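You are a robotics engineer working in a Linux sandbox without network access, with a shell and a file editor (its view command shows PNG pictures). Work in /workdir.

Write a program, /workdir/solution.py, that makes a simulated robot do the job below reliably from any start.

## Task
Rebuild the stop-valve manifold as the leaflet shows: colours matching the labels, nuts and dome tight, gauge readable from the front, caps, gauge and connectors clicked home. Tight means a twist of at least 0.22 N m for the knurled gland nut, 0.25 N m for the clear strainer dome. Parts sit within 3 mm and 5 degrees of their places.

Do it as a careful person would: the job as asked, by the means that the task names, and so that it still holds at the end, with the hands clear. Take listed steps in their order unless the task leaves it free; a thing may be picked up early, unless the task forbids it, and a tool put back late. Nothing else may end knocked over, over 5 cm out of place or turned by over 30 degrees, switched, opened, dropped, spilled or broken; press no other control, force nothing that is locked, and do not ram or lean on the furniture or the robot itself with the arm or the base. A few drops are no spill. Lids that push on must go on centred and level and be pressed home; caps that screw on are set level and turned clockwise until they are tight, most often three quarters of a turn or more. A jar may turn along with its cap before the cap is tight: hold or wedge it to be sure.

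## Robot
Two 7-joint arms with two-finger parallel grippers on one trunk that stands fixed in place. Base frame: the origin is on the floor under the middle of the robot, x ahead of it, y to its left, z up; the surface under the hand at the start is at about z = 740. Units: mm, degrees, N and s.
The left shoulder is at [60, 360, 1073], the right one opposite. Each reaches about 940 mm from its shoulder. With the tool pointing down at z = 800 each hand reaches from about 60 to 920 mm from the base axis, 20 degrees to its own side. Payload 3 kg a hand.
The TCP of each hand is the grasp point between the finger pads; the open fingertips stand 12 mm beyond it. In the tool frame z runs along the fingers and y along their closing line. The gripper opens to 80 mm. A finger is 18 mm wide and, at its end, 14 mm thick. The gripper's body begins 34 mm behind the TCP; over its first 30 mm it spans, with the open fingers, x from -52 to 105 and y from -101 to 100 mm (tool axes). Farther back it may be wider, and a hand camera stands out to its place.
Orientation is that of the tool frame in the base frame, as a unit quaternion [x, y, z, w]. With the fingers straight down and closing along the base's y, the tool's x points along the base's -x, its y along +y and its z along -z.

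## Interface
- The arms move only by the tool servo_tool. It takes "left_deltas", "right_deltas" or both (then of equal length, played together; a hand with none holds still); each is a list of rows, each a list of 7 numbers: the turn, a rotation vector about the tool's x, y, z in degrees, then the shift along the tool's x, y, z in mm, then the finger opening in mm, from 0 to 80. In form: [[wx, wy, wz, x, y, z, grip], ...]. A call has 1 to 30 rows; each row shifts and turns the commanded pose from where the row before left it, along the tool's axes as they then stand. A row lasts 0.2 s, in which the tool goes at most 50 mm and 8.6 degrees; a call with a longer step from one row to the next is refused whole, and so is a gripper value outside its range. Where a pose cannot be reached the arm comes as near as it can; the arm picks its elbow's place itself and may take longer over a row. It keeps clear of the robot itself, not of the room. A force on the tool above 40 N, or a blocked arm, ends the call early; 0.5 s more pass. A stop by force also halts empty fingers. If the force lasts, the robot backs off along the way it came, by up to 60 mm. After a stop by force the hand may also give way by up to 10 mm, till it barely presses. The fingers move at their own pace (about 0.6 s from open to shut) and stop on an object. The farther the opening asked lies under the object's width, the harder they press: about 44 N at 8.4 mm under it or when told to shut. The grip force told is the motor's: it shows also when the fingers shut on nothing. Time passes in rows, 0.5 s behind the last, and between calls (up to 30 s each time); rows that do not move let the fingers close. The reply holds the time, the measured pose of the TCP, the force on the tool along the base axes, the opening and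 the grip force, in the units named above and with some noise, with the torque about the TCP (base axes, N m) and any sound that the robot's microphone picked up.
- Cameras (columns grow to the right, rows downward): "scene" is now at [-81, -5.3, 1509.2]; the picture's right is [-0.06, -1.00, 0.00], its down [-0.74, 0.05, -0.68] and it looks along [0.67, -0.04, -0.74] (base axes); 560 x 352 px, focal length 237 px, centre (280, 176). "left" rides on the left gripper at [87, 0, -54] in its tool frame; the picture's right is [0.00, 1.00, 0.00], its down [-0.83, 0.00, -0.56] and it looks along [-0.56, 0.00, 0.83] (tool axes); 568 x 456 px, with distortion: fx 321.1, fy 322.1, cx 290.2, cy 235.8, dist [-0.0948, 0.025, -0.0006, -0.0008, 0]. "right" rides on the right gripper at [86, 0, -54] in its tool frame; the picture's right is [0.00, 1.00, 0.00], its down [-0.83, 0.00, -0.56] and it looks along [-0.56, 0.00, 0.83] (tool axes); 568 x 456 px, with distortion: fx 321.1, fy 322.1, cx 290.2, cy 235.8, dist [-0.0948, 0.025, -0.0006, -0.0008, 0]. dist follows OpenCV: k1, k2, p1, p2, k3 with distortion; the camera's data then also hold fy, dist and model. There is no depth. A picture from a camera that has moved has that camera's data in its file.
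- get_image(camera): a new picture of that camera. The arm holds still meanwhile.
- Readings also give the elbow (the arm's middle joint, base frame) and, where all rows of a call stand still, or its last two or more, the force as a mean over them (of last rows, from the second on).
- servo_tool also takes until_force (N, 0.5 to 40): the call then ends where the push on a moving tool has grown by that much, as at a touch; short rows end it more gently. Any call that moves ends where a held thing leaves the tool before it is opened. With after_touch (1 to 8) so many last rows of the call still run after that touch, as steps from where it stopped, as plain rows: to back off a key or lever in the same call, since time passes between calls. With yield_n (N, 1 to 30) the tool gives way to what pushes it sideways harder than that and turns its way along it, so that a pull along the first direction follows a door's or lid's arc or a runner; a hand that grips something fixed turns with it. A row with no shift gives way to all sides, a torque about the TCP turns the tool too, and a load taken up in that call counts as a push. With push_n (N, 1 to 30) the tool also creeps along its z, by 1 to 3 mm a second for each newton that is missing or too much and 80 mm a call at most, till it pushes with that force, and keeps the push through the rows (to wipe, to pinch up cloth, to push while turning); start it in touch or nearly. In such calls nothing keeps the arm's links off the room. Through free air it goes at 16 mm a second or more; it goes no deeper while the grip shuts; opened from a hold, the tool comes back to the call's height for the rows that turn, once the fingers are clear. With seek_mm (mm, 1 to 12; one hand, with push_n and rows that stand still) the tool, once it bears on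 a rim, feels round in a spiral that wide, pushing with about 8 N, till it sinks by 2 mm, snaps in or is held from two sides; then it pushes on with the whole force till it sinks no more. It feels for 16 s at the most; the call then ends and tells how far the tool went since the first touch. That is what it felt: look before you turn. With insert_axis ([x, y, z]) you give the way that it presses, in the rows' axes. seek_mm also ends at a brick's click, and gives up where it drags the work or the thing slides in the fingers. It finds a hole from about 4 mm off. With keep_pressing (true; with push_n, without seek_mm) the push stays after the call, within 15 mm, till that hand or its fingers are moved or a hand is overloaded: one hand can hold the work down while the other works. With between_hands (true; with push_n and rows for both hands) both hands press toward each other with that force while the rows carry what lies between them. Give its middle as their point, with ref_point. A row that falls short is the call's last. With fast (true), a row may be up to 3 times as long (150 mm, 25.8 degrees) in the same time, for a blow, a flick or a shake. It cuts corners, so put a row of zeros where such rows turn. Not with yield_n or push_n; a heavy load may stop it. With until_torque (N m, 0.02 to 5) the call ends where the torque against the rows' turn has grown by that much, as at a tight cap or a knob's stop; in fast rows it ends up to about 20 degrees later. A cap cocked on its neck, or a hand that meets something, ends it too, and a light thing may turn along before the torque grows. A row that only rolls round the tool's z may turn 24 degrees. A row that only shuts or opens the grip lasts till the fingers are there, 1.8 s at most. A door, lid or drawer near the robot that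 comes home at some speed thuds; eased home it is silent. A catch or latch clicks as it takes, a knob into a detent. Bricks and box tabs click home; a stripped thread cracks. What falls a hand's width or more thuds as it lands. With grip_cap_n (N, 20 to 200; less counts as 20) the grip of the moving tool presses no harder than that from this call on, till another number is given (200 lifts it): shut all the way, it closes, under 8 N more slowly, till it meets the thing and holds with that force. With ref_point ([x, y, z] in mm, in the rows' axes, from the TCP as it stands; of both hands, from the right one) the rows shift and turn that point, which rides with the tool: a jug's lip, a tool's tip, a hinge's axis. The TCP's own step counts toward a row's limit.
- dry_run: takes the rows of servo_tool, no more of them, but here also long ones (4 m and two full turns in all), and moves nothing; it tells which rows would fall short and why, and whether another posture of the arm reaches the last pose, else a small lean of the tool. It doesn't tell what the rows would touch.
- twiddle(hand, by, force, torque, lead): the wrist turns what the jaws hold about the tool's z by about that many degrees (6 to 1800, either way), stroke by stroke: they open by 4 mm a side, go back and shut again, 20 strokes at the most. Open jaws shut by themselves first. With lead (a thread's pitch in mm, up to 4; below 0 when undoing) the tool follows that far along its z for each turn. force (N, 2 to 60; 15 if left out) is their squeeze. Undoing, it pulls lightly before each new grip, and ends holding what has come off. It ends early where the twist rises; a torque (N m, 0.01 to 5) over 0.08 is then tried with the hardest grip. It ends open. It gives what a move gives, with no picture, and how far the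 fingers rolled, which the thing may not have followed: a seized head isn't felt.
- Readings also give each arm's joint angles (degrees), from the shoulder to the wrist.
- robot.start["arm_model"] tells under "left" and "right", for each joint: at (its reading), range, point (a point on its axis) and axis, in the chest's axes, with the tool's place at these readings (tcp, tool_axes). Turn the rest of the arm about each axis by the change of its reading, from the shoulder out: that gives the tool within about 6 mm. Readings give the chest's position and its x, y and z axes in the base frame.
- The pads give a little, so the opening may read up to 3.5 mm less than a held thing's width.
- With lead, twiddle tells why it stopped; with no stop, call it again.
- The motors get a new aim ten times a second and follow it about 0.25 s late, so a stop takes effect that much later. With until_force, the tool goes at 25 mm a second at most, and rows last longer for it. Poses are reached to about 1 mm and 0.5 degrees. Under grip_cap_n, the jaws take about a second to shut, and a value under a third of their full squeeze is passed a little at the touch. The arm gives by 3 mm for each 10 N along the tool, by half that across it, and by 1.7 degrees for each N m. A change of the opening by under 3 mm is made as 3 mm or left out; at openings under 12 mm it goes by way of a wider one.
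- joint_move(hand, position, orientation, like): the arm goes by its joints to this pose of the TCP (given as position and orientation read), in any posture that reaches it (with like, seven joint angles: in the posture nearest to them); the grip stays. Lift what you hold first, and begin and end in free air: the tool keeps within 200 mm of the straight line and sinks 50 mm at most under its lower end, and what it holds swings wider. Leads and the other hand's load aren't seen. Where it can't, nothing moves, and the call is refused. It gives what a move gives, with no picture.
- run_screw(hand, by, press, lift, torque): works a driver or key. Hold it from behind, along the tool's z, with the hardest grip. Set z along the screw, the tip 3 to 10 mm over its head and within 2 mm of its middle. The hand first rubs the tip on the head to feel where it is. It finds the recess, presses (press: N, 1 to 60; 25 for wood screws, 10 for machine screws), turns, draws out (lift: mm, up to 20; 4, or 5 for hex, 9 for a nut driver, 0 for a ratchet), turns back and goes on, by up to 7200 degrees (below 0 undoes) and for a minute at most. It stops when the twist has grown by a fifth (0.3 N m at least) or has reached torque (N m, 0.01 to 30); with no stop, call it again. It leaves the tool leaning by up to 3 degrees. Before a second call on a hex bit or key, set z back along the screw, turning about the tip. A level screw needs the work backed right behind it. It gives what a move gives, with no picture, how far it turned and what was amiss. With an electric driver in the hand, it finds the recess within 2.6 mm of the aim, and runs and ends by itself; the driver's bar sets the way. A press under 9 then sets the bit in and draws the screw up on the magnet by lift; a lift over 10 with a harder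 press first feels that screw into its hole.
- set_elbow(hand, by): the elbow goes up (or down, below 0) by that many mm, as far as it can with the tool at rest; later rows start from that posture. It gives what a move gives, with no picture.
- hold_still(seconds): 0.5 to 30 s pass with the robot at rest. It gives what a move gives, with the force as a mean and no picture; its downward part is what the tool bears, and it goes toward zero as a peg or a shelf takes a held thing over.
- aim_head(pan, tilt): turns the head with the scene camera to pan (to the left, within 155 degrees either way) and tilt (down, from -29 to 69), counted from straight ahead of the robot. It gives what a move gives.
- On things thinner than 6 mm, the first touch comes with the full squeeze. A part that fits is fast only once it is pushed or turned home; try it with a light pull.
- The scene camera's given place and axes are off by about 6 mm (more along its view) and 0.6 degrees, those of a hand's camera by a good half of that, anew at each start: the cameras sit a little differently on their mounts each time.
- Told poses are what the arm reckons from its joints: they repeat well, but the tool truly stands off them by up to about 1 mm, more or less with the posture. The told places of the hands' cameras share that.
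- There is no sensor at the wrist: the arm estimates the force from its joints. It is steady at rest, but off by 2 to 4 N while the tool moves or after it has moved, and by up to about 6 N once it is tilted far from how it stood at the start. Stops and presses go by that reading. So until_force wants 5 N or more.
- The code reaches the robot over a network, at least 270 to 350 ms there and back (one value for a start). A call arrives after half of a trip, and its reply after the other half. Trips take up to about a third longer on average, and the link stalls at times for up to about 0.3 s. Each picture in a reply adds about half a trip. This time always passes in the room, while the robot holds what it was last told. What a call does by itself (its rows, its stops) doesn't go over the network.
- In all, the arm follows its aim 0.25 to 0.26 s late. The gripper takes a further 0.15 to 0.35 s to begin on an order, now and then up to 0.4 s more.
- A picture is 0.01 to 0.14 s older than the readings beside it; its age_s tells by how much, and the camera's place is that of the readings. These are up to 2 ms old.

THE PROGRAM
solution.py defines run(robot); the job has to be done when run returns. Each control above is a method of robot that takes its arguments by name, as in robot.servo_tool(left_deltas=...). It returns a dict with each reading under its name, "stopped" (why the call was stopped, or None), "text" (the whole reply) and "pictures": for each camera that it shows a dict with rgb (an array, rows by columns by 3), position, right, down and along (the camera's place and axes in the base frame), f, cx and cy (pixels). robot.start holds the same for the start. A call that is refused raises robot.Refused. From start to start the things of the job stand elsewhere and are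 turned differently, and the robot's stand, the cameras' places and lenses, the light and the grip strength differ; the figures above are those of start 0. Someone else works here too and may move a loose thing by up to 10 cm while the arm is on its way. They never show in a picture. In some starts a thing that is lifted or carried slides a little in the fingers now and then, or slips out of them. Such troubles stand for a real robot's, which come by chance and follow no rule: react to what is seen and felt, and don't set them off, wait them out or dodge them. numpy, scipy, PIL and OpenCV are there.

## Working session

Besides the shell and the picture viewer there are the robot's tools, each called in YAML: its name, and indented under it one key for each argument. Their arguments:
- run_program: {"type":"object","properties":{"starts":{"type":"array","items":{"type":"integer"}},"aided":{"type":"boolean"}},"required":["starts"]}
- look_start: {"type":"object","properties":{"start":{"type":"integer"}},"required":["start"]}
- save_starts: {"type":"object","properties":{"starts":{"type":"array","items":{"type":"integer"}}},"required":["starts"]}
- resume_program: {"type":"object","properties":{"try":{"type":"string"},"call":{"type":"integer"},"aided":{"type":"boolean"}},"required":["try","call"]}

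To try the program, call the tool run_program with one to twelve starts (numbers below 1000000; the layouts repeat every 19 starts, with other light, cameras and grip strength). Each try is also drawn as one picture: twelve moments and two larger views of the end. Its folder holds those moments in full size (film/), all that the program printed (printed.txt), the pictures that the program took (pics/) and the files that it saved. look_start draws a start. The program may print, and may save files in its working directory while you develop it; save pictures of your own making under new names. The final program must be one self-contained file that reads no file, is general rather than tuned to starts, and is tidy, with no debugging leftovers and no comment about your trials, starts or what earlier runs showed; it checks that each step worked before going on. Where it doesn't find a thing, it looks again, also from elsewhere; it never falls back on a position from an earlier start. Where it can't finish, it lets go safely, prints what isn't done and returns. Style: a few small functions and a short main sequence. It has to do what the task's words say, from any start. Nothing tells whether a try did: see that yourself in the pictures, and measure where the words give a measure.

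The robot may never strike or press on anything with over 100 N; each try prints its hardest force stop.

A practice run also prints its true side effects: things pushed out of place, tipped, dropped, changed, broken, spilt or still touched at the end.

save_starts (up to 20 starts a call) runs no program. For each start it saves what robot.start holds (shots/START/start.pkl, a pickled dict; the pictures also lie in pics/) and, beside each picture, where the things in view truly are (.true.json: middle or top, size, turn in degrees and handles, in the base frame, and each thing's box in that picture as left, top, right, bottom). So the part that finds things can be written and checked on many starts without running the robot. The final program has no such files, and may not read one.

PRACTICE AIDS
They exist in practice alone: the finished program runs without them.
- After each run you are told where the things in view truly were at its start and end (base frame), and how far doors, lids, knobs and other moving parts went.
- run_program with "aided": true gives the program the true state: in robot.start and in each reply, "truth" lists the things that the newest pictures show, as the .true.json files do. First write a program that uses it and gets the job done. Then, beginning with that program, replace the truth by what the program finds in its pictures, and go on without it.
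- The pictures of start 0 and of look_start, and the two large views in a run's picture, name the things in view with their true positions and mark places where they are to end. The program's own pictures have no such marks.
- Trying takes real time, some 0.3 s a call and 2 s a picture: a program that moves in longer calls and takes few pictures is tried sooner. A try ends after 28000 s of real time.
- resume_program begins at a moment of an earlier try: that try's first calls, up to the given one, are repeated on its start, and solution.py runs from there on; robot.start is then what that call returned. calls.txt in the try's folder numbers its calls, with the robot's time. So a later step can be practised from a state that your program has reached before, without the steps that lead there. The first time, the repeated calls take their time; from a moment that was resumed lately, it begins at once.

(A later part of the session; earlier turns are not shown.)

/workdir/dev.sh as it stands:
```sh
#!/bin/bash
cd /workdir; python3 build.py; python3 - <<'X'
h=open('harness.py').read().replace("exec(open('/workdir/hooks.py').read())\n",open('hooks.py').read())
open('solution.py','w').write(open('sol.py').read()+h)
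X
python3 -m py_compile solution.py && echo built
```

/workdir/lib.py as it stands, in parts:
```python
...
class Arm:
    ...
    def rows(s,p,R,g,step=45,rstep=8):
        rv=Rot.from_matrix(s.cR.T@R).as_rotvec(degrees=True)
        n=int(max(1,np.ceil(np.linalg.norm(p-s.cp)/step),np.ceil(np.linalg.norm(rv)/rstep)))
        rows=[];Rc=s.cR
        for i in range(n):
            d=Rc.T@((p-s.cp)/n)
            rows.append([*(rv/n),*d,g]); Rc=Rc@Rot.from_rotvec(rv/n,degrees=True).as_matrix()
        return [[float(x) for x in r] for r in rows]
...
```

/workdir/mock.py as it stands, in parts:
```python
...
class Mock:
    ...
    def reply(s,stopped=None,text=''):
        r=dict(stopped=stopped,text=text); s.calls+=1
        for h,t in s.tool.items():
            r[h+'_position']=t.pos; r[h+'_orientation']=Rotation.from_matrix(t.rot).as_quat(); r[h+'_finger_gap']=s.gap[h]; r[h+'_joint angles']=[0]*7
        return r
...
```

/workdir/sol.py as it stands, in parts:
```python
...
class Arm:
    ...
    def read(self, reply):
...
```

```bash
cd /workdir && cat src/i_job.py; cat hooks.py harness.py
```

```text
# ---------------------------------------------------------------- handling a part

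def approach(bench, part, grasp):
    """Comes down on a part, checking its place on the way."""
    arm, space, views = grasp.arm, bench.space(), []
    bench.park(arm)
    part.lost = True
    arm.travel(raised(grasp.station(part), 110), space)
    arm.grip(grasp.opening)
    for rise in (110, 42, 0):
        if views:
            arm.move(raised(grasp.station(part), rise), 12 if rise else 4, until_force=9)
        views.append(arm.look())
        seen, _ = part.observed(views, 6.5 if rise > 100 else 1.5)
        if rate(views[-1:], seen.visible, seen.pose)[0] > bench.SEEN:
            part.pose = seen.pose
        elif rise:
            raise Trouble("it is not where it was seen")


def pick(bench, part, grasp):
    arm = grasp.arm
    approach(bench, part, grasp)
    arm.grip(0)
    if abs(arm.gap + 1.1 - grasp.width) > 2:
        raise Trouble("the fingers missed it")
    held = arm.tool.inner(part.pose)
    arm.load, arm.grasp, arm.clicked, part.searches = part, grasp, False, 0
    arm.held = held.shifted((0, -grasp.wall - held.apply(grasp.height * UP)[1], 0))


def rake(bench, part, hook, end):
    """Draws the ring out of a corner, with the shut fingertips in its hole."""
    approach(bench, part, hook)
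    start = hook.arm.station
    hook.arm.go(end.station(part), 4, until_force=10)
    part.pose, part.lost = part.pose.shifted(0.85 * (hook.arm.station - start)[:3]), False
    hook.arm.withdraw()


def in_hand(kind, held, view):
    """The pose of a held part to the tool, corrected if the view shows that it has slid."""
    pose, slides = view.tool.outer(held), np.arange(-12, 3.1, 0.5)[:, None] * UP
    x, y, z = view.tool.rot.T
    ways = np.array([np.r_[3 * x, 0, 0, 0], np.r_[3 * z, 0, 0, 0], np.r_[0, 0, 0, 4 * y]])
    slid = refine([view], kind.body, pose.shifted(slides[rate([view], kind.body, pose, slides).argmax()]), ways, (5, 3, 2))
    before, after = (rate([view], kind.body, pose)[0] for pose in (pose, slid))
    if after > max(Bench.SEEN, 1.25 * before):
        return view.tool.inner(slid)
    if before < Bench.SEEN / 2:
        raise Trouble("it sits askew in the fingers")
    return held


def set_down(bench, arm):
    """Puts the held part on a clearing, upright if the wrist can do that."""
    part, space = arm.load, bench.space()
    _, station = cheapest(restings(arm.grasp, part.kind, arm.held, bench.clearings(part), space))
    if station is None:
        raise Trouble("there is no room to put it down")
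    arm.travel(raised(station, 20), space)
    arm.go(raised(station, -2.5), 1.5, until_force=6)
    arm.withdraw()
    if part.pose.lean < 4:
        part.pose, part.lost, part.square = Pose(np.r_[part.pose.pos[:2], TABLE], part.pose.plumbed().rot), False, True


def line_up(bench, arm, port):
    """Brings the held part just over its port by sight. Returns the station that would seat it."""
    kind, space = arm.load.kind, bench.space()
    clear = bench.mouth(port) - kind.seat
    _, yaw = seating(arm.grasp, kind, arm.held, bench.seat(kind, port), space)
    if yaw is None:
        raise Trouble("the hand cannot bring it to its port")
    station = holding(arm.held, bench.seat(kind, port).pos, yaw)
    arm.travel(raised(station, clear + 70), space)
    views = [arm.look()]
    arm.move(raised(station, clear + 28), 20, until_force=12)
    views.append(arm.look())
    if not kind.wall:
        arm.held = in_hand(kind, arm.held, views[-1])
    if not bench.sight(port, [view.without(view.tool.outer(arm.held).apply(shell(kind.body, 6))) for view in views]):
        bench.shifted = True
        raise Trouble("the manifold is not where it was seen")
    seat = bench.seat(kind, port)
    spin = heading(tool_at(station).outer(arm.held).rot[:, 0]) - heading(seat.rot[:, 0])
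    station = holding(arm.held, seat.pos, yaw - (wrap(spin, kind.period) if kind.period else 0))
    for rise in (14, 5):
        arm.move(raised(station, clear + rise), 6)
    return station


def feel_for_middle(arm, station):
    """The station, corrected by where round it the held ring sinks deepest on its neck."""
    stops = []
    for x, y in ((1.6, 0), (0, 1.6), (-1.6, 0), (0, -1.6)):
        arm.move(station + (x, y, 24, 0, 0), 4, within=1.5)
        arm.sink(station + (x, y, 18, 0, 0), 6)
        stops.append(arm.station)
        arm.move(raised(arm.station, 5))
    x, y, z = np.transpose(stops)[:3]
    station = np.r_[np.average([x, y], 1, np.exp((z.min() - z) / 0.4)), station[2:]]
    arm.move(raised(station, 24), 4, within=1.5)
    return station


def insert(bench, arm, port):
    """Lowers the held part into its port, feeling for the hole where it meets the rim."""
    kind = arm.load.kind
    for _ in range(2):
        station = line_up(bench, arm, port)
        arm.sink(feel_for_middle(arm, station) if kind.wall else station, 6)
        for _ in range(2):
            if arm.station[2] - station[2] > kind.travel + 2.5:
                arm.servo([arm.STILL] * 5, push_n=10, seek_mm=4, insert_axis=(-arm.tool.rot[2]).tolist())
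        if arm.station[2] - station[2] < kind.travel + 3.5 or arm.clicked:
            return
    raise Trouble("it does not go into its port")


def press(bench, arm, port):
    """Presses the held part down its port. Returns whether it clicked."""
    if not arm.clicked:
        arm.sink(raised(arm.station, bench.seat(arm.load.kind, port).pos[2] - arm.load.pose.pos[2]), 28)
    return arm.clicked


def screw(bench, arm, port):
    """Turns the held nut or dome on, stroke by stroke. Returns whether it came tight."""
    kind = arm.load.kind
    height, width = kind.grips[0]
    point = bench.seat(kind, port).pos + (height + 4.5) * UP
    start = np.r_[point, arm.middle_yaw(point) + 120, 0]
    turned = stops = 0
    while turned < 1700:
        arm.grip(width + 10)
        arm.roll(start[3])
        arm.move(start, 5, within=1.5, until_force=12)
        arm.grip(0)
        if abs(arm.gap + 1.1 - width) > 2.5:
            raise Trouble("the fingers do not hold it")
        stops = stops + 1 if arm.roll(start[3] - 240, lead=2, until_torque=0.4) else 0
        turned += start[3] - arm.station[3]
        if stops >= (2 if turned > 1000 else 4):
            return True
    return False


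def tamp(bench, arm, port):
    """Lets the ring go and pushes it down its neck with parted fingers."""
    arm.withdraw()
    space, opening = bench.space(), 2 * SEAL.wall
    top = bench.seat(SEAL, port).pos + (SEAL.height + 12) * UP
    stations = [np.r_[top, yaw, 0] for yaw in arm.yaws(top)]
    _, station = cheapest((arm.strain(s, opening, space) + abs(s[3] - arm.station[3]) / 200, s) for s in stations)
    arm.travel(raised(station, 35), space)
    arm.grip(opening)
    arm.move(raised(station, 23), 6)
    arm.sink(station, 12)


def secure(bench, arm, port, caught):
    """Drives home the held part that sits on its port, and lets go. Returns whether it is home."""
    part, kind = arm.load, arm.load.kind
    if kind.clicks or kind.screws:
        home = screw(bench, arm, port) if kind.screws else press(bench, arm, port) or caught
        arm.withdraw()
        return home
    if kind.wall:
        tamp(bench, arm, port)
    arm.withdraw()
    pose = bench.seen_on(kind, port, [arm.look()])
    return bool(pose) and pose.pos[2] < bench.seat(kind, port).pos[2] + 3


# ---------------------------------------------------------------- the job

def free_hands(bench):
    """Puts down what a hand still holds after a trouble, and brings the arms back into a good posture."""
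    for arm in bench.arms:
        if arm.load:
            set_down(bench, arm)
        arm.release()
        if arm.twisted:
            bench.park()
            arm.untwist()


def take_stock(bench, kind, port):
    """Looks again for the manifold if it has moved, and for the lost parts of a kind."""
    if bench.shifted:
        bench.park()
        bench.find_manifold(Focus(sum(bench.sweep().values(), [])))
    for part in bench.loose:
        if part.kind == kind and part.lost and part.searches < 3:
            bench.search(part, port)


def make_reachable(bench, parts):
    """Deals with parts that no hand can take: a ring is raked out, all else is looked for again."""
    for part in parts:
        hooks = raking(bench, part) if part.kind.wall and not part.lost else None
        if hooks:
            return rake(bench, part, *hooks)
        part.lost = True
    raise (Trouble if any(part.searches < 3 for part in parts) else Stuck)("none is seen where a hand can take it")


def advance(bench, kind, port):
    """Makes one move toward filling a port. Returns the part once it is home."""
    known = [part for part in bench.known() if part.kind == kind]
    placed = [part for part in known if bench.rise(part, port) < 25]
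    if placed and bench.rise(placed[0], port) < 3 and not (kind.clicks or kind.screws):
        return placed[0]
    chosen = plan(bench, placed or known, port)
    if not chosen:
        return make_reachable(bench, [part for part in bench.loose if part.kind == kind])
    part, grasp, direct = chosen
    pick(bench, part, grasp)
    arm = grasp.arm
    caught = part in placed and arm.go(raised(arm.station, 14), 1.5, until_force=9)
    if not (direct or caught):
        return set_down(bench, arm)
    if not caught:
        insert(bench, arm, port)
    return part if secure(bench, arm, port, bool(caught)) else None


def fit(bench, kind, port):
    """Does one step of the leaflet, recovering from troubles; returns whether its part is home."""
    for _ in range(14):
        try:
            free_hands(bench)
            take_stock(bench, kind, port)
            part = advance(bench, kind, port)
        except Trouble as trouble:
            print(f"{kind.name}: {trouble}")
            if isinstance(trouble, Stuck):
                break
            continue
        if part:
            bench.loose.remove(part)
            bench.fitted += seated(kind, port)
            return True
    return False


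def get_bearings(bench):
    """Surveys the bench, from other places too if need be; returns whether the manifold was found."""
    for rows in ((410, 700), (470, 650)):
        try:
            bench.survey(bench.sweep(*rows))
            return True
        except Trouble as trouble:
            print(trouble)
    return False


def stand_clear(bench):
    for _ in range(3):
        try:
            free_hands(bench)
            return bench.park()
        except Trouble as trouble:
            print(trouble)


def run(robot):
    bench = Bench(robot)
    if not get_bearings(bench):
        print("Not done: the whole job")
        return
    unfinished = set()
    for kind, port in bench.steps:
        if port in unfinished or not fit(bench, kind, port):
            unfinished.add(port)
            print(f"Not done: {kind.name}")
    stand_clear(bench)
def _p(r, pre, bench, parts, port):
    if not r: return _log('PLAN none', len(parts))
    part, g, direct = r; kind = part.kind; _S['tag'] = kind.name
    _log('PLAN', kind.name, port, part.pose.pos, 'lean %.0f' % part.pose.lean, g.arm.hand, 'yaw %.0f tilt %.0f h %.0f' % (g.yaw, g.tilt, g.height), '' if direct else 'STAGE', 't=%.0f cpu %.0fs J3 %s' % (_S['clock'], _time.process_time() - pre, [round(a.joints[2]) for a in bench.arms]))
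_wrap('plan', _p, lambda *a: _time.process_time())
def _o(r, pre, part, views, *a, **k):
    if _S['tag'] and a:
        s = r[0]
        _log('  seen #%d' % views[-1].number, s.pose.pos, 'lean %.0f spin %.0f' % (s.pose.lean, heading(s.pose.rot[:, 0])), 'rate %.2f last %.2f' % (r[1], rate(views[-1:], s.visible, s.pose)[0]), _truth(s))
        _ev('observe', views, kind=s.kind.name, pose=(s.pose.pos, s.pose.rot))
    elif _S.get('searching'): _S['cands'].append((r[1], r[0]))
_wrap('observed', _o, owner=Part)
_wrap('pick', lambda r, pre, b, part, g: _log('  held', g.arm.held.pos, _ang(g.arm.held), 'gap', g.arm.gap))
def _ih(r, pre, kind, held, view):
    _log('  inhand #%d' % view.number, 'r %.2f' % rate([view], kind.body, view.tool.outer(held))[0], '' if r is held else 'SLID %s %s r %.2f' % (r.apply(kind.middle) - held.apply(kind.middle), _ang(r) - _ang(held), rate([view], kind.body, view.tool.outer(r))[0]))
    _ev('inhand', [view], kind=kind.name, pose=(held.pos, held.rot))
_wrap('in_hand', _ih)
_wrap('settle', lambda r, *a, **k: _S.update(rating=r[1]))
def _sp(r, pre, bench, port, views, cover=()):
    m = bench.manifold
    _log('  port', m.apply((*port, 0)), 'moved', m.apply((*port, 0)) - pre.apply((*port, 0)), 'yaw %.2f rate %.2f' % (heading(m.rot[:, 0]), _S['rating']))
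_wrap('sight', _sp, lambda b, *a: b.manifold, owner=Bench)
_wrap('sink', lambda r, pre, arm, st, f: _log('  sink', f, 'short %.1f' % (arm.station[2] - st[2]), 'side', (arm.station - st)[:2], 'yaw %.0f tilt %.1f' % tuple(arm.station[3:])), owner=Arm)
_wrap('look', _look, owner=Arm)
def _in(r, pre, bench, kind, port, views):
    rises = np.arange(-3, 25, 0.5); x = rate(views, seated(kind, port) + hiding(PORTS + bench.fitted), bench.manifold, rises[:, None] * UP)
    seat = bench.seat(kind, port); extra = ''
    if kind == GAUGE: extra = 'dial %.1f' % wrap(heading(read_dial(views, seat).rot[:, 0]) - heading(seat.rot[:, 0]))
    _log('  INSPECT #%d' % (len(_VIEWS) - 1), kind.name, 'rise %.1f rate %.2f' % (rises[x.argmax()], x.max()), 'clicked', [a.clicked for a in bench.arms], _truth(Part(kind, seat)), extra)
    _ev('inspect', views, kind=kind.name, port=port, fitted=[tuple(vars(g).values()) for g in bench.fitted], pose=(bench.manifold.pos, bench.manifold.rot))
_wrap('seen_on', _in, owner=Bench)
def _sb(bench, part, port): _log('SEARCH', part.kind.name, part.middle); _S.update(tag='', searching=True, cands=[])
def _sa(r, pre, bench, part, port):
    _S['searching'] = False
    _log('FOUND' if not part.lost else 'NOT FOUND', part.middle, 'lean %.0f' % part.pose.lean, _truth(part), '#%d' % (len(_VIEWS) - 1))
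    _log('   truth', [(t['centre'], t['tilt']) for t in _S['truth'] if part.kind.name.split()[-1] in t['name']])
_wrap('search', _sa, _sb, owner=Bench)
def _f(r, pre, bench, kind, focus, groups, count):
    if _S.get('searching'):
        _log('   cands', *['%.2f %s L%.0f;' % (x, p.middle.round(), p.pose.lean) for x, p in sorted(_S['cands'], key=lambda c: -c[0])[:5]]); _S['cands'] = []
        _ev('find', focus.views, kind=kind.name, area=focus.area); _pk.dump(dict(loose=[(p.kind.name, p.pose.pos, p.pose.rot, p.lost) for p in bench.loose], fitted=[tuple(vars(g).values()) for g in bench.fitted], manifold=(bench.manifold.pos, bench.manifold.rot), scenery=bench.scenery.astype(np.float16)), open('find%d.pkl' % len(_VIEWS), 'wb'))
_wrap('find', _f, owner=Bench)
_wrap('survey', lambda r, pre, b, v: _log('SURVEY', len(b.known()), b.manifold.pos), owner=Bench)
_wrap('set_down', lambda r, pre, b, arm: _log('  SET DOWN', pre.middle, 'lean %.0f' % pre.pose.lean, 'lost', pre.lost, arm.station), lambda b, arm: arm.load)
def _r(r, pre, arm, yaw, lead=0.0, **k):
    if lead: _log('  stroke %.0f' % (pre - arm.station[3]), arm.station[:3], 'STOP' if r else '')
_wrap('roll', _r, lambda arm, *a, **k: arm.station[3], owner=Arm)
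_print = print
def print(*a, **k):
    _print(*a, **k)
    if 'file' not in k: _print('[%d] PRINT' % _S['calls'], *a, file=_LOG, flush=True)


# ======== development harness
import pickle as _pk, time as _time, traceback as _tb
np.set_printoptions(precision=1, suppress=True, linewidth=200)
_LOG = open('log.txt', 'w'); _VIEWS = []; _S = dict(tag='', truth=[], calls=0, clock=0)
def _log(*a): print('[%d]' % _S['calls'], *a, file=_LOG, flush=True)
def _ang(p): return np.array([np.degrees(np.arcsin(p.rot[0, 2])), np.degrees(np.arcsin(p.rot[1, 2]))])
class _Robot:
    def __init__(self, robot): self._r = robot; self.start = robot.start; self.Refused = robot.Refused
    def __getattr__(self, name):
        def f(**k):
            r = getattr(self._r, name)(**k); _S['calls'] += 1; _S['clock'] = r.get('clock', _S['clock'])
            if r.get('truth'): _S['truth'] = r['truth']
            extra = [l for l in r['text'].split('\n') if any(w in l for w in ('heard', 'stopped', 'rolled', 'first touch', 'seek', 'felt'))]
            if extra and name != 'dry_run':
                h = k.get('hand') or ('left' if 'left_deltas' in k else 'right')
                _log('   ', name, {a: b for a, b in k.items() if 'deltas' not in a and a != 'insert_axis'}, np.array(r[h + '_position']), 'F', np.array(r[h + '_force']), 'gap', r[h + '_finger_gap'], ' | '.join(extra).replace('the force on the tool changed by as much as was asked', 'TOUCH').replace("; the commanded pose now lies on the row's line, as far along as the tool got", '')[:260])
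            return r
        return f
def _wrap(name, after=None, before=None, owner=None):
    owner = owner or globals(); get = (lambda: owner[name]) if isinstance(owner, dict) else (lambda: getattr(owner, name)); f = get()
    def g(*a, **k):
        pre = before(*a, **k) if before else None
        r = f(*a, **k)
        if after: after(r, pre, *a, **k)
        return r
    if isinstance(owner, dict): owner[name] = g
    else: setattr(owner, name, g)
def _look(v, pre, arm):
    _VIEWS.append(dict(tag=_S['tag'], call=_S['calls'], hand=arm.hand, tool=(v.tool.pos, v.tool.rot), gap=v.gap, mount=arm.mount, white=arm.white, truth=_S['truth'], pic={k: x for k, x in v.picture.items() if k != 'rgb'}))
    v.number = len(_VIEWS) - 1
_EV = []
def _ev(what, views, **k): _EV.append(dict(what=what, views=[getattr(v, 'number', -1) for v in views], **k))
def _truth(part):
    c = [t for t in _S['truth'] if part.kind.name.split()[-1] in t['name']]
    if not c: return ''
    t = min(c, key=lambda t: norm(t['centre'][:2] - part.middle[:2])); return 'err %s' % (part.middle - t['centre'])
exec(open('/workdir/hooks.py').read())
_run = run
def run(robot):
    t = _time.time()
    try: _run(_Robot(robot))
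    except Exception: _log(_tb.format_exc()); print(_tb.format_exc()[-500:])
    _pk.dump(dict(views=_VIEWS, events=_EV), open('views.pkl', 'wb')); print('calls', _S['calls'], 'clock', _S['clock'], 'real', round(_time.time() - t))
```

```bash
cd /workdir && ./dev.sh && cat mock.py | head -150 && cat k9.py t34.py t38.py
```

```text
built
"""Kinematic mock: catches python errors and checks paths against the program's own map."""
import sys,pickle,types,time
import sol
from sol import *
np.set_printoptions(precision=1,suppress=True,linewidth=200)
class Mock:
    class Refused(Exception): pass
    def __init__(s,b):
        s.b=b; s.tool={a.hand:a.tool for a in b.arms}; s.gap={a.hand:80. for a in b.arms}; s.rows=0; s.calls=0; s.turned=0; s.worst={}
    def reply(s,stopped=None,text=''):
        r=dict(stopped=stopped,text=text); s.calls+=1
        for h,t in s.tool.items():
            r[h+'_position']=t.pos; r[h+'_orientation']=Rotation.from_matrix(t.rot).as_quat(); r[h+'_finger_gap']=s.gap[h]; r[h+'_joint angles']=[0]*7
        return r
    def servo_tool(s,**k):
        h='left' if 'left_deltas' in k else 'right'; rows=k[h+'_deltas']; arm=s.b.arms[h=='right']
        assert 1<=len(rows)<=30
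        f=sys._getframe(); names=[]
        while f: names.append(f.f_code.co_name); f=f.f_back
        for r in rows:
            r=np.array(r); assert norm(r[3:6])<=50 and (norm(r[:3])<=8.6 or norm(r[:2])==0 and abs(r[2])<=24),r; assert 0<=r[6]<=80
            s.tool[h]=s.tool[h].outer(Pose(r[3:6],turn(r[:3]))); s.rows+=1
            if 'sink' in names and s.tool[h].pos[2]<=s.floor(k['until_force']):
                return s.reply('touch','heard: snap' if k['until_force']>15 else '')
        s.gap[h]=rows[-1][6] or s.width-1.1
        return s.reply()
    def get_image(s,camera):
        r=s.reply(); r['pictures']={camera:dict(rgb=np.zeros((4,4,3)),f=321,fy=322,cx=290,cy=235,dist=[0]*5)}; return r
def go(s,drops=None):
    b=pickle.load(open('benches/%d.pkl'%s,'rb')); m=Mock(b); t=time.time()
    for a in b.arms: a.robot=m
    Part.observed=lambda self,*a,**k:(self,0.5); sol.rate=lambda *a:[0.5]; sol.in_hand=lambda k,h,v:h
    Bench.sight=lambda *a:True; Bench.seen_on=lambda b,k,p,v:b.seat(k,p)
    def search(b,part,port):
        b.look_round(part.middle); lean=min((0,90,180),key=lambda l:abs(l-part.pose.lean)); rot=turn([0,0,heading(part.pose.rot[:,2])])@turn([0,lean,0])
        if part.kind.reversible and lean==180: rot=np.eye(3)
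        part.pose=Pose(np.r_[part.middle[:2],TABLE-np.min(shell(part.kind.body,3)@rot[2])]-rot@part.kind.middle*(1,1,0),rot); part.lost=False; part.searches+=1
    Bench.search=search
    P,S,PL=ORIG
    def pick(b,part,g): m.width=g.width; P(b,part,g)
    def sink(arm,st,f): m.floor=lambda f:st[2]+(arm.load.kind.travel if arm.load and f<7 else 0); S(arm,st,f)
    def plan(b,parts,port):
        t=time.time(); r=PL(b,parts,port); kind=parts[0].kind
        if drops and r: print('  ',kind.name,r[0].middle,'lean %.0f'%r[0].pose.lean,r[1].arm.hand,'yaw %.0f tilt %.0f'%(r[1].yaw,r[1].tilt),r[1].height,r[1].short,'direct' if r[2] else 'stage','%.0fs'%(time.time()-t))
        return r
    sol.pick=pick; Arm.sink=sink; sol.plan=plan
    if drops: drops(b)
    for kind,port in b.steps:
        if not fit(b,kind,port): print('NOT DONE',kind.name)
    stand_clear(b); print(s,'calls',m.calls,'rows',m.rows,'cpu %.0f'%(time.time()-t),flush=True)
ORIG=sol.pick,Arm.sink,sol.plan
def topple(seed):
    rng=np.random.default_rng(seed)
    def f(b):
        for p in b.loose:
            if p.kind in (GAUGE,CONNECTOR):
                xy=b.clearings(p)[0][:2]
            else: xy=p.middle[:2]
            if xy[0]>780 or rng.random()<0.4: continue
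            lean=90 if p.kind.tall and (p.kind!=DOME or rng.random()<.5) else rng.choice([90,180]) if not p.kind.reversible else 0
            if p.kind==GAUGE: lean=rng.choice([58,90,180])
            rot=turn([0,0,rng.uniform(0,360)])@turn([0,lean,0])
            p.pose=Pose(np.r_[xy,TABLE-np.min(shell(p.kind.body,3)@rot[2])]-rot@p.kind.middle*(1,1,0),rot)
    return f
if __name__=='__main__':
    for s in sys.argv[1:]: go(int(s.rstrip('t')),topple(int(s[:-1])) if s.endswith('t') else None)
from sol import *
import pickle,sys,time
for s in map(int,sys.argv[1:]):
    b=pickle.load(open('benches/%d.pkl'%s,'rb')); out=[]; t=time.time(); n=0
    for kind,port in b.steps:
        for k in range(4):
            r=plan(b,[p for p in b.known() if p.kind==kind],port)
            if not r:
                out.append('!!%s %s'%(kind.name,[p.pose.pos.round() for p in b.loose if p.kind==kind])); part=[p for p in b.loose if p.kind==kind][0]; break
            part,g,direct=r
            st=g.station(part); sp=b.space(part); cr=sp.crowding(g.arm.points(st,g.opening)); n+=1
            held=g.held(part)
            c,y=seating(g,kind,held,b.seat(kind,port),sp) if direct else cheapest(restings(g,kind,held,b.clearings(part),sp))
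            if g.tilt or cr>1 or c>3 or not direct: out.append('%s%s[t%d s%d c%g|%.1f]'%(kind.name.split()[-1][:5],'' if direct else '>',g.tilt,g.arm.slack(st),cr,c))
            if direct: break
            part.pose=tool_at(y).outer(held)
        b.loose.remove(part); b.fitted+=seated(kind,port)
    print(s,n,'%ds'%(time.time()-t),' '.join(out),flush=True)
from data import *; from sol import *
import sol,sys
from scipy.spatial import cKDTree
np.set_printoptions(precision=1,suppress=True)
def att(yaw,tilt,bank): return attitude(yaw,tilt)@turn([bank,0,0])
sol.tool_at=lambda s:Pose(s[:3],att(s[3],s[4],s[5]))
def explore(s,xy,remove=(),edges=(-297,-210,210,345)):
    b=pickle.load(open('benches/%d.pkl'%s,'rb')); m=b.manifold
    p=min(b.loose,key=lambda p:norm(p.middle[:2]-xy)); order=[k for k,_ in b.steps]
    others=[q for q in b.loose if q is not p and order.index(q.kind)>=order.index(p.kind) and q.kind.name not in remove and norm(q.middle-p.middle)<300]
    y,h=np.meshgrid(np.arange(-500,600,2.),np.arange(0,290,2.)); P=np.stack([185+.577*h,y,h],-1)[(y<=edges[0])|((y>=edges[1])&(y<=edges[2]))|(y>=edges[3])]
    G=ground(AREA,CELL,0); G[...,2]=b.scenery; G=G[(b.scenery>0)&(G[...,0]<m.pos[0]+170)]
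    tree=cKDTree(np.concatenate([m.apply(P),m.apply(CASTING),m.apply(shell(PORTS,2)),G]+[q.points(2) for q in others]))
    arm=b.arms[int(xy[1]<0)]; res=[]
    for yaw in arm.yaws(p.middle):
      for tilt in range(-60,41,10):
        for bank in range(-30,31,5):
          rot=att(yaw,tilt,bank)
          if p.kind.wall and abs(tilt)>20: continue
          for h,w in p.kind.grips:
           for wall in {p.kind.wall,-p.kind.wall}:
            pos=p.pose.apply(h*UP)+wall*unit(rot[:,1]*(1,1,0))-3*rot[:,2]; st=np.r_[pos,yaw,tilt,bank]
            st[2]+=max(0,741-sol.tool_at(st).apply(hand_points(w+8))[:,2].min())
            sl=arm.slack(st)
            if sl<1 or st[2]>pos[2]+2: continue
            pts=arm.points(st,w+8); d=tree.query(pts,distance_upper_bound=20)[0]
            res.append((min(d.min(),20),yaw,tilt,bank,h,wall,sl))
    print(s,p.kind.name,p.pose.pos,'without',remove)
    for bk in range(0,31,5):
        r=sorted([x for x in res if abs(x[3])==bk],key=lambda x:-min(x[0],10)+abs(x[2])/100)[:2]
        print('   bank',bk,*['clear %.1f yaw %.0f tilt %d bank %d h%d wall %d slack %.0f |'%x for x in r],flush=True)
if sys.argv[1]=='a':
    explore(17,(895,178)); explore(17,(895,178),('dome','green cartridge')); explore(18,(925,-364))
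else:
    for s in (0,2,6,8):
        b=pickle.load(open('benches/%d.pkl'%s,'rb')); print(s,b.manifold.pos,[(p.kind.name,(p.pose.pos-b.manifold.pos).round()[:2]) for p in b.loose if p.pose.pos[0]>b.manifold.pos[0]+110 and not p.sunk])
from data import *; from sol import *
b=pickle.load(open('benches/18.pkl','rb')); p=[q for q in b.loose if q.kind==SEAL][0]
b.loose=[q for q in b.loose if q.kind in (SEAL,STRAINER,DOME,GAUGE,CONNECTOR)]
for k in range(3):
    r=plan(b,[p],BOWL); print(p.pose.pos,r and (r[1].arm.hand,r[1].yaw,r[1].tilt,r[1].wall,r[1].cover(p),r[2],b.space(p).crowding(r[1].arm.points(r[1].station(p),19))))
    if r: break
    h,e=raking(b,p); print(h.arm.hand,h.yaw,e.short,[b.space(p).crowding(h.arm.points(g.station(p),0)) for g in (h,e)],h.arm.slack(h.station(p)))
    p.pose=p.pose.shifted(.85*(e.station(p)-h.station(p))[:3])
```

```bash
cd /workdir && (timeout 280 python3 mock.py 13 & timeout 280 python3 mock.py 7t; wait)
```

```text
gland nut: none is seen where a hand can take it
gland nut: none is seen where a hand can take it
gland nut: none is seen where a hand can take it
gland nut: none is seen where a hand can take it
gland nut: none is seen where a hand can take it
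gland nut: none is seen where a hand can take it
NOT DONE gland nut
   red cartridge [802.2  31.  767.4] lean 0 left yaw -15 tilt 5 33 0 direct 1s
   blue cartridge [425.  293.2 749.8] lean 90 left yaw -37 tilt 25 33 0 stage 0s
   blue cartridge [410.  130.  749.8] lean 90 left yaw -120 tilt -50 46 0 stage 2s
   blue cartridge [390.   50.  766.8] lean 0 right yaw 45 tilt 0 33 0 direct 1s
   green cartridge [358.6 154.9 749.8] lean 90 left yaw -99 tilt 0 33 0 stage 1s
   green cartridge [390.   50.  749.8] lean 90 right yaw 120 tilt -50 33 0 stage 2s
   green cartridge [390.   50.  766.8] lean 0 right yaw 45 tilt 0 33 0 direct 1s
   gland nut [482.9 170.2 746.8] lean 0 right yaw 30 tilt 0 13 0 direct 1s
gland nut: none is seen where a hand can take it
gland nut: none is seen where a hand can take it
gland nut: none is seen where a hand can take it
   gland nut [549.8 299.8 758.5] lean 90 left yaw -12 tilt 5 13 0 stage 1s
   gland nut [490.  130.  758.5] lean 90 left yaw -90 tilt 35 13 0 stage 2s
   gland nut [390.  130.  746.6] lean 0 right yaw 45 tilt 0 13 0 direct 1s
gland nut: none is seen where a hand can take it
gland nut: none is seen where a hand can take it
gland nut: none is seen where a hand can take it
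NOT DONE gland nutTraceback (most recent call last):
  File "/workdir/mock.py", line 66, in <module>
    for s in sys.argv[1:]: go(int(s.rstrip('t')),topple(int(s[:-1])) if s.endswith('t') else None)
                           ~~^^^^^^^^^^^^^^^^^^^^^^^^^^^^^^^^^^^^^^^^^^^^^^^^^^^^^^^^^^^^^^^^^^^^^
  File "/workdir/mock.py", line 49, in go
    if not fit(b,kind,port): print('NOT DONE',kind.name)
           ~~~^^^^^^^^^^^^^
  File "/workdir/sol.py", line 1503, in fit
    part = advance(bench, kind, port)
  File "/workdir/sol.py", line 1483, in advance
    chosen = plan(bench, placed or known, port)
  File "/workdir/mock.py", line 43, in plan
    t=time.time(); r=PL(b,parts,port); kind=parts[0].kind
                                            ~~~~~^^^
IndexError: list index out of range
Traceback (most recent call last):
  File "/workdir/mock.py", line 66, in <module>
    for s in sys.argv[1:]: go(int(s.rstrip('t')),topple(int(s[:-1])) if s.endswith('t') else None)
                           ~~^^^^^^^^^^^^^^^^^^^^^^^^^^^^^^^^^^^^^^^^^^^^^^^^^^^^^^^^^^^^^^^^^^^^^
  File "/workdir/mock.py", line 49, in go
    if not fit(b,kind,port): print('NOT DONE',kind.name)
           ~~~^^^^^^^^^^^^^
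  File "/workdir/sol.py", line 1503, in fit
    part = advance(bench, kind, port)
  File "/workdir/sol.py", line 1483, in advance
    chosen = plan(bench, placed or known, port)
  File "/workdir/mock.py", line 43, in plan
    t=time.time(); r=PL(b,parts,port); kind=parts[0].kind
                                            ~~~~~^^^
IndexError: list index out of range
```

```bash
cd /workdir && python3 - <<'X'
s=open('mock.py').read()
s=s.replace("""        s.gap[h]=rows[-1][6] or s.width-1.1
""","""        s.gap[h]=rows[-1][6] or s.width-1.1
        if 'until_torque' in k: return s.reply('torque')
""")
s=s.replace("kind=parts[0].kind\n","kind=r and r[0].kind\n")
open('mock.py','w').write(s)
X
(timeout 400 python3 mock.py 13 > a.txt 2>&1 & timeout 400 python3 mock.py 7t > b.txt 2>&1; wait); cat a.txt b.txt
```

```text
13 calls 487 rows 2280 cpu 22
   red cartridge [802.2  31.  767.4] lean 0 left yaw -15 tilt 5 33 0 direct 1s
   blue cartridge [425.  293.2 749.8] lean 90 left yaw -37 tilt 25 33 0 stage 0s
   blue cartridge [410.  130.  749.8] lean 90 left yaw -120 tilt -50 46 0 stage 3s
   blue cartridge [390.   50.  766.8] lean 0 right yaw 45 tilt 0 33 0 direct 1s
   green cartridge [358.6 154.9 749.8] lean 90 left yaw -99 tilt 0 33 0 stage 1s
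   green cartridge [390.   50.  749.8] lean 90 right yaw 120 tilt -50 33 0 stage 2s
   green cartridge [390.   50.  766.8] lean 0 right yaw 45 tilt 0 33 0 direct 1s
   gland nut [482.9 170.2 746.8] lean 0 right yaw 30 tilt 0 13 0 direct 1s
   gland nut [549.8 299.8 758.5] lean 90 left yaw -12 tilt 5 13 0 stage 1s
   gland nut [490.  130.  758.5] lean 90 left yaw -90 tilt 35 13 0 stage 2s
   gland nut [390.  130.  746.6] lean 0 right yaw 45 tilt 0 13 0 direct 1s
   gland nut [729.6 271.8 747.4] lean 180 left yaw -120 tilt -5 13 0 stage 1s
   gland nut [470.  -50.  747.4] lean 180 right yaw 135 tilt 25 13 0 stage 6s
   gland nut [390.   50.  758.5] lean 90 right yaw 120 tilt 35 13 0 stage 1s
   gland nut [390.   50.  746.6] lean 0 right yaw 45 tilt 0 13 0 direct 0s
   handwheel [453.9  78.8 744.4] lean 0 right yaw 45 tilt 0 11 0 direct 1s
   handwheel [ 674.1 -230.1  745.2] lean 0 right yaw 45 tilt 0 11 0 direct 1s
   handwheel [ 582.9 -192.8  745.4] lean 0 left yaw -90 tilt 0 11 0 direct 0s
   red cap [506.6  10.8 749.3] lean 90 right yaw 199 tilt -45 12 0 stage 1s
   red cap [430.  110.  745.9] lean 0 right yaw 60 tilt 0 12 0 direct 0s
   blue cap [521.8 -75.1 746.4] lean 180 right yaw 150 tilt -50 12 0 stage 2s
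   blue cap [450.   30.  749.3] lean 90 right yaw 120 tilt -55 12 0 stage 1s
   blue cap [430.  110.  745.9] lean 0 right yaw 60 tilt 0 12 0 direct 0s
green cap: none is seen where a hand can take it
green cap: none is seen where a hand can take it
green cap: none is seen where a hand can take it
green cap: none is seen where a hand can take it
NOT DONE green cap
   sealing ring [ 799.2 -191.   744.6] lean 0 right yaw -0 tilt 0 12.5 0 direct 1s
   strainer [397.1 210.7 766.8] lean 0 left yaw -30 tilt 0 45 0 direct 0s
   dome [797.3 289.5 764.6] lean 0 left yaw -0 tilt 0 40 0 direct 0s
   gauge [ 410.  -110.   761.2] lean 180 left yaw -135 tilt 35 36 0 stage 28s
   gauge [410.  110.  759.7] lean 90 left yaw -60 tilt 35 36 0 stage 1s
   gauge [410.  110.  761.2] lean 0 right yaw 210 tilt 0 36 0 direct 1s
   connector [738.5   3.1 771.4] lean 0 right yaw 165 tilt 0 41 0 direct 1s
   connector [ 490.  -130.   751.4] lean 90 left yaw -133 tilt -50 41 0 stage 2s
   connector [430.  110.  764.4] lean 0 right yaw 45 tilt 0 41 0 direct 2s
   connector [390.  -10.  751.4] lean 90 right yaw 168 tilt -50 41 0 stage 1s
   connector [390.  -90.  764.4] lean 0 right yaw 45 tilt 0 41 0 direct 0s
7 calls 922 rows 4874 cpu 76
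```

run_program:
  starts: [3,11,0,8]
  aided: true

```text
start 3: the program ran to its end; ended at 1339 s after 647 calls; force stops 0; side effects: none; picture: runs/027_start3/film.png
truly, at the start (base frame, mm): red valve cartridge middle [698.0, 168.0, 767.0], turned 93.0 degrees; black handwheel middle [549.0, -253.0, 746.0], turned -175.0 degrees; blue valve cartridge middle [450.0, 173.0, 767.0], turned 6.0 degrees; black handwheel middle [616.0, -325.0, 746.0], turned -80.0 degrees; green valve cartridge middle [494.0, -76.0, 767.0], turned 48.0 degrees; black handwheel middle [688.0, -306.0, 746.0], turned -90.0 degrees; orange sealing ring middle [780.0, -341.0, 744.0], turned -76.0 degrees; gauze strainer middle [505.0, -33.0, 768.0], turned -92.0 degrees; knurled gland nut middle [571.0, 182.0, 747.0], turned -86.0 degrees; red index cap middle [560.0, -73.0, 747.0], turned -97.0 degrees; white hose connector middle [846.0, -55.0, 771.0], turned -90.0 degrees; knurled gland nut middle [512.0, 68.0, 747.0], turned -81.0 degrees; blue index cap middle [525.0, 10.0, 747.0], turned -106.0 degrees; white hose connector middle [846.0, -105.0, 771.0], turned -90.0 degrees; knurled gland nut middle [751.0, 160.0, 747.0], turned 29.0 degrees; green index cap middle [565.0, 15.0, 747.0], turned -73.0 degrees
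truly, at the end (base frame, mm): black handwheel middle [699.0, -61.0, 826.0], turned -134.0 degrees; blue valve cartridge middle [700.0, -127.0, 813.0], turned -39.0 degrees; black handwheel middle [700.0, -126.0, 826.0], turned -89.0 degrees; green valve cartridge middle [700.0, -193.0, 813.0], turned 24.0 degrees; black handwheel middle [700.0, -193.0, 826.0], turned 0.0 degrees; orange sealing ring middle [699.0, 69.0, 790.0], turned -31.0 degrees; gauze strainer middle [699.0, 68.0, 814.0], turned -75.0 degrees; knurled gland nut middle [700.0, -61.0, 803.0], turned -121.0 degrees; red index cap middle [700.0, -61.0, 839.0], turned -67.0 degrees; white hose connector middle [642.0, -194.0, 789.0], turned -134.0 degrees; knurled gland nut middle [700.0, -127.0, 803.0], turned -149.0 degrees; blue index cap middle [700.0, -127.0, 839.0], turned -179.0 degrees; white hose connector middle [642.0, -128.0, 789.0], turned -105.0 degrees; knurled gland nut middle [700.0, -193.0, 803.0], turned 86.0 degrees; green index cap middle [700.0, -193.0, 839.0], turned -56.0 degrees; white hose connector middle [642.0, -62.0, 789.0], turned -105.0 degrees
blue cap: the fingers missed it
calls 647 clock 1338.7 real 716

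start 11: the program ran to its end; ended at 1673 s after 764 calls; force stops 0; side effects: none; picture: runs/027_start11/film.png
truly, at the start (base frame, mm): red valve cartridge middle [804.0, 58.0, 767.0], turned 80.0 degrees; black handwheel middle [448.0, -165.0, 746.0], turned -49.0 degrees; blue valve cartridge middle [443.0, 121.0, 767.0], turned 128.0 degrees; black handwheel middle [446.0, -235.0, 746.0], turned 1.0 degrees; green valve cartridge middle [715.0, 155.0, 767.0], turned -37.0 degrees; black handwheel middle [607.0, -377.0, 746.0], turned -95.0 degrees; orange sealing ring middle [686.0, -348.0, 744.0], turned -83.0 degrees; gauze strainer middle [440.0, 48.0, 768.0], turned 21.0 degrees; knurled gland nut middle [543.0, 142.0, 747.0], turned -17.0 degrees; red index cap middle [513.0, -122.0, 747.0], turned -96.0 degrees; white hose connector middle [736.0, -93.0, 771.0], turned -90.0 degrees; knurled gland nut middle [602.0, 125.0, 747.0], turned -90.0 degrees; blue index cap middle [506.0, -198.0, 747.0], turned -83.0 degrees; white hose connector middle [735.0, -143.0, 771.0], turned -90.0 degrees; knurled gland nut middle [664.0, 131.0, 747.0], turned -88.0 degrees; green index cap middle [470.0, -54.0, 747.0], turned -90.0 degrees
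truly, at the end (base frame, mm): black handwheel middle [648.0, -92.0, 826.0], turned -42.0 degrees; black handwheel middle [650.0, -223.0, 826.0], turned 45.0 degrees; black handwheel middle [649.0, -158.0, 826.0], turned -89.0 degrees; orange sealing ring middle [647.0, 39.0, 790.0], turned -115.0 degrees; gauze strainer middle [647.0, 39.0, 814.0], turned 9.0 degrees; knurled gland nut middle [649.0, -91.0, 803.0], turned -117.0 degrees; red index cap middle [648.0, -91.0, 839.0], turned -111.0 degrees; white hose connector middle [591.0, -158.0, 789.0], turned -90.0 degrees; knurled gland nut middle [649.0, -157.0, 803.0], turned -166.0 degrees; blue index cap middle [649.0, -157.0, 839.0], turned -83.0 degrees; white hose connector middle [593.0, -223.0, 789.0], turned 151.0 degrees; knurled gland nut middle [650.0, -223.0, 803.0], turned -137.0 degrees; green index cap middle [650.0, -223.0, 839.0], turned -119.0 degrees; white hose connector middle [591.0, -92.0, 789.0], turned 74.0 degrees; clear strainer dome middle [647.0, 39.0, 827.0], turned -108.0 degrees; pressure gauge middle [648.0, -28.0, 793.0], turned -89.0 degrees
gland nut: it is not where it was seen
dome: it slipped out of the fingers
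dome: it is not where it was seen
dome: it is not where it was seen
dome: it is not where it was seen
dome: none is seen where a hand can take it
Not done: dome
gauge: the manifold is not where it was seen
calls 764 clock 1672.5 real 944

start 0: the program ran to its end; ended at 1403 s after 664 calls; force stops 0; side effects: none; picture: runs/027_start0/film.png
truly, at the start (base frame, mm): red valve cartridge middle [514.0, -95.0, 767.0], turned -82.0 degrees; black handwheel middle [500.0, -278.0, 746.0], turned 137.0 degrees; blue valve cartridge middle [854.0, 127.0, 767.0], turned -119.0 degrees; black handwheel middle [665.0, -189.0, 746.0], turned -126.0 degrees; green valve cartridge middle [468.0, -3.0, 767.0], turned 99.0 degrees; black handwheel middle [460.0, -71.0, 746.0], turned -93.0 degrees; orange sealing ring middle [818.0, -240.0, 744.0], turned 17.0 degrees; gauze strainer middle [949.0, 304.0, 768.0], turned -41.0 degrees; knurled gland nut middle [514.0, 197.0, 747.0], turned -106.0 degrees; red index cap middle [574.0, 63.0, 747.0], turned -85.0 degrees; white hose connector middle [798.0, 48.0, 771.0], turned -90.0 degrees; knurled gland nut middle [574.0, 289.0, 747.0], turned -91.0 degrees; blue index cap middle [576.0, -41.0, 747.0], turned -85.0 degrees; white hose connector middle [798.0, -2.0, 771.0], turned -90.0 degrees; knurled gland nut middle [633.0, 290.0, 747.0], turned -81.0 degrees; green index cap middle [511.0, 74.0, 747.0], turned -108.0 degrees
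truly, at the end (base frame, mm): black handwheel middle [699.0, -28.0, 826.0], turned -180.0 degrees; black handwheel middle [699.0, -93.0, 826.0], turned -136.0 degrees; green valve cartridge middle [699.0, -93.0, 813.0], turned 84.0 degrees; black handwheel middle [699.0, 39.0, 826.0], turned -90.0 degrees; orange sealing ring middle [700.0, 169.0, 790.0], turned 129.0 degrees; gauze strainer middle [700.0, 169.0, 814.0], turned 3.0 degrees; knurled gland nut middle [700.0, 38.0, 803.0], turned -134.0 degrees; white hose connector middle [642.0, 39.0, 789.0], turned -90.0 degrees; knurled gland nut middle [700.0, -94.0, 803.0], turned 155.0 degrees; blue index cap middle [700.0, -28.0, 839.0], turned -114.0 degrees; white hose connector middle [641.0, -93.0, 789.0], turned -45.0 degrees; knurled gland nut middle [700.0, -28.0, 803.0], turned -104.0 degrees; green index cap middle [699.0, -93.0, 839.0], turned -123.0 degrees; white hose connector middle [642.0, -27.0, 789.0], turned -75.0 degrees; clear strainer dome middle [700.0, 168.0, 821.0], turned -26.0 degrees; pressure gauge middle [700.0, 101.0, 793.0], turned -90.0 degrees
strainer: it slipped out of the fingers
calls 664 clock 1402.4 real 716

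start 8: the program ran to its end; ended at 845 s after 487 calls; force stops 1, the hardest at 40 N; side effects: none; picture: runs/027_start8/film.png
truly, at the start (base frame, mm): red valve cartridge middle [745.0, 157.0, 767.0], turned 176.0 degrees; black handwheel middle [521.0, -256.0, 746.0], turned 15.0 degrees; blue valve cartridge middle [940.0, 176.0, 767.0], turned -68.0 degrees; black handwheel middle [561.0, -343.0, 746.0], turned -35.0 degrees; green valve cartridge middle [848.0, 1.0, 767.0], turned 9.0 degrees; black handwheel middle [640.0, -374.0, 746.0], turned -105.0 degrees; orange sealing ring middle [789.0, -365.0, 744.0], turned -69.0 degrees; gauze strainer middle [806.0, 129.0, 768.0], turned -81.0 degrees; knurled gland nut middle [552.0, 92.0, 747.0], turned -118.0 degrees; red index cap middle [541.0, -5.0, 747.0], turned -9.0 degrees; white hose connector middle [793.0, -92.0, 771.0], turned -92.0 degrees; knurled gland nut middle [652.0, 144.0, 747.0], turned -80.0 degrees; blue index cap middle [511.0, -55.0, 747.0], turned -78.0 degrees; white hose connector middle [792.0, -142.0, 771.0], turned -92.0 degrees; knurled gland nut middle [712.0, 109.0, 747.0], turned -97.0 degrees; green index cap middle [521.0, -105.0, 747.0], turned -17.0 degrees
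truly, at the end (base frame, mm): red valve cartridge middle [700.0, -112.0, 813.0], turned 134.0 degrees; black handwheel middle [521.0, -256.0, 746.0], turned 15.0 degrees; blue valve cartridge middle [431.0, 127.0, 767.0], turned -134.0 degrees; black handwheel middle [561.0, -343.0, 746.0], turned -35.0 degrees; green valve cartridge middle [848.0, 1.0, 767.0], turned 9.0 degrees; black handwheel middle [640.0, -374.0, 746.0], turned -105.0 degrees; orange sealing ring middle [701.0, 18.0, 801.0], turned -89.0 degrees; gauze strainer middle [806.0, 129.0, 768.0], turned -81.0 degrees; knurled gland nut middle [552.0, 92.0, 747.0], turned -118.0 degrees; red index cap middle [541.0, -5.0, 747.0], turned -9.0 degrees; white hose connector middle [643.0, -112.0, 789.0], turned -31.0 degrees; knurled gland nut middle [652.0, 144.0, 747.0], turned -80.0 degrees; white hose connector middle [643.0, -178.0, 789.0], turned -178.0 degrees; knurled gland nut middle [712.0, 109.0, 747.0], turned -97.0 degrees; green index cap middle [521.0, -105.0, 747.0], turned -17.0 degrees; white hose connector middle [643.0, -244.0, 789.0], turned -168.0 degrees
pped: out of reach
blue cartridge: the left arm stopped: out of reach
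blue cartridge: the left arm stopped: out of reach
blue cartridge: the left arm stopped: out of reach
blue cartridge: the left arm stopped: out of reach
blue cartridge: the left arm stopped: out of reach
blue cartridge: the left arm stopped: out of reach
blue cartridge: the left arm stopped: out of reach
blue cartridge: the left arm stopped: out of reach
Not done: blue cartridge
green cartridge: the left arm stopped: out of reach
green cartridge: the left arm stopped: out of reach
green cartridge: the left arm stopped: out of reach
green cartridge: the left arm stopped: out of reach
green cartridge: the left arm stopped: out of reach
green cartridge: the left arm stopped: out of reach
green cartridge: the left arm stopped: out of reach
green cartridge: the left arm stopped: out of reach
green cartridge: the left arm stopped: out of reach
green cartridge: the left arm stopped: out of reach
green cartridge: the left arm stopped: out of reach
green cartridge: the left arm stopped: out of reach
green cartridge: the left arm stopped: out of reach
green cartridge: the left arm stopped: out of reach
Not done: green cartridge
gland nut: the left arm stopped: out of reach
gland nut: the left arm stopped: out of reach
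gland nut: the left arm stopped: out of reach
gland nut: the left arm stopped: out of reach
gland nut: the left arm stopped: out of reach
gland nut: the left arm stopped: out of reach
gland nut: the left arm stopped: out of reach
gland nut: the left arm stopped: out of reach
gland nut: the left arm stopped: out of reach
gland nut: the left arm stopped: out of reach
gland nut: the left arm stopped: out of reach
gland nut: the left arm stopped: out of reach
gland nut: the left arm stopped: out of reach
gland nut: the left arm stopped: out of reach
Not done: gland nut
Not done: gland nut
Not done: gland nut
Not done: handwheel
Not done: handwheel
Not done: handwheel
Not done: red cap
Not done: blue cap
Not done: green cap
sealing ring: the left arm stopped: out of reach
sealing ring: the left arm stopped: out of reach
sealing ring: the left arm stopped: out of reach
sealing ring: the left arm stopped: out of reach
sealing ring: the left arm stopped: out of reach
sealing ring: none is seen where a hand can take it
sealing ring: the fingers missed it
sealing ring: none is seen where a hand can take it
Not done: sealing ring
Not done: strainer
Not done: dome
calls 487 clock 844.4 real 413
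```

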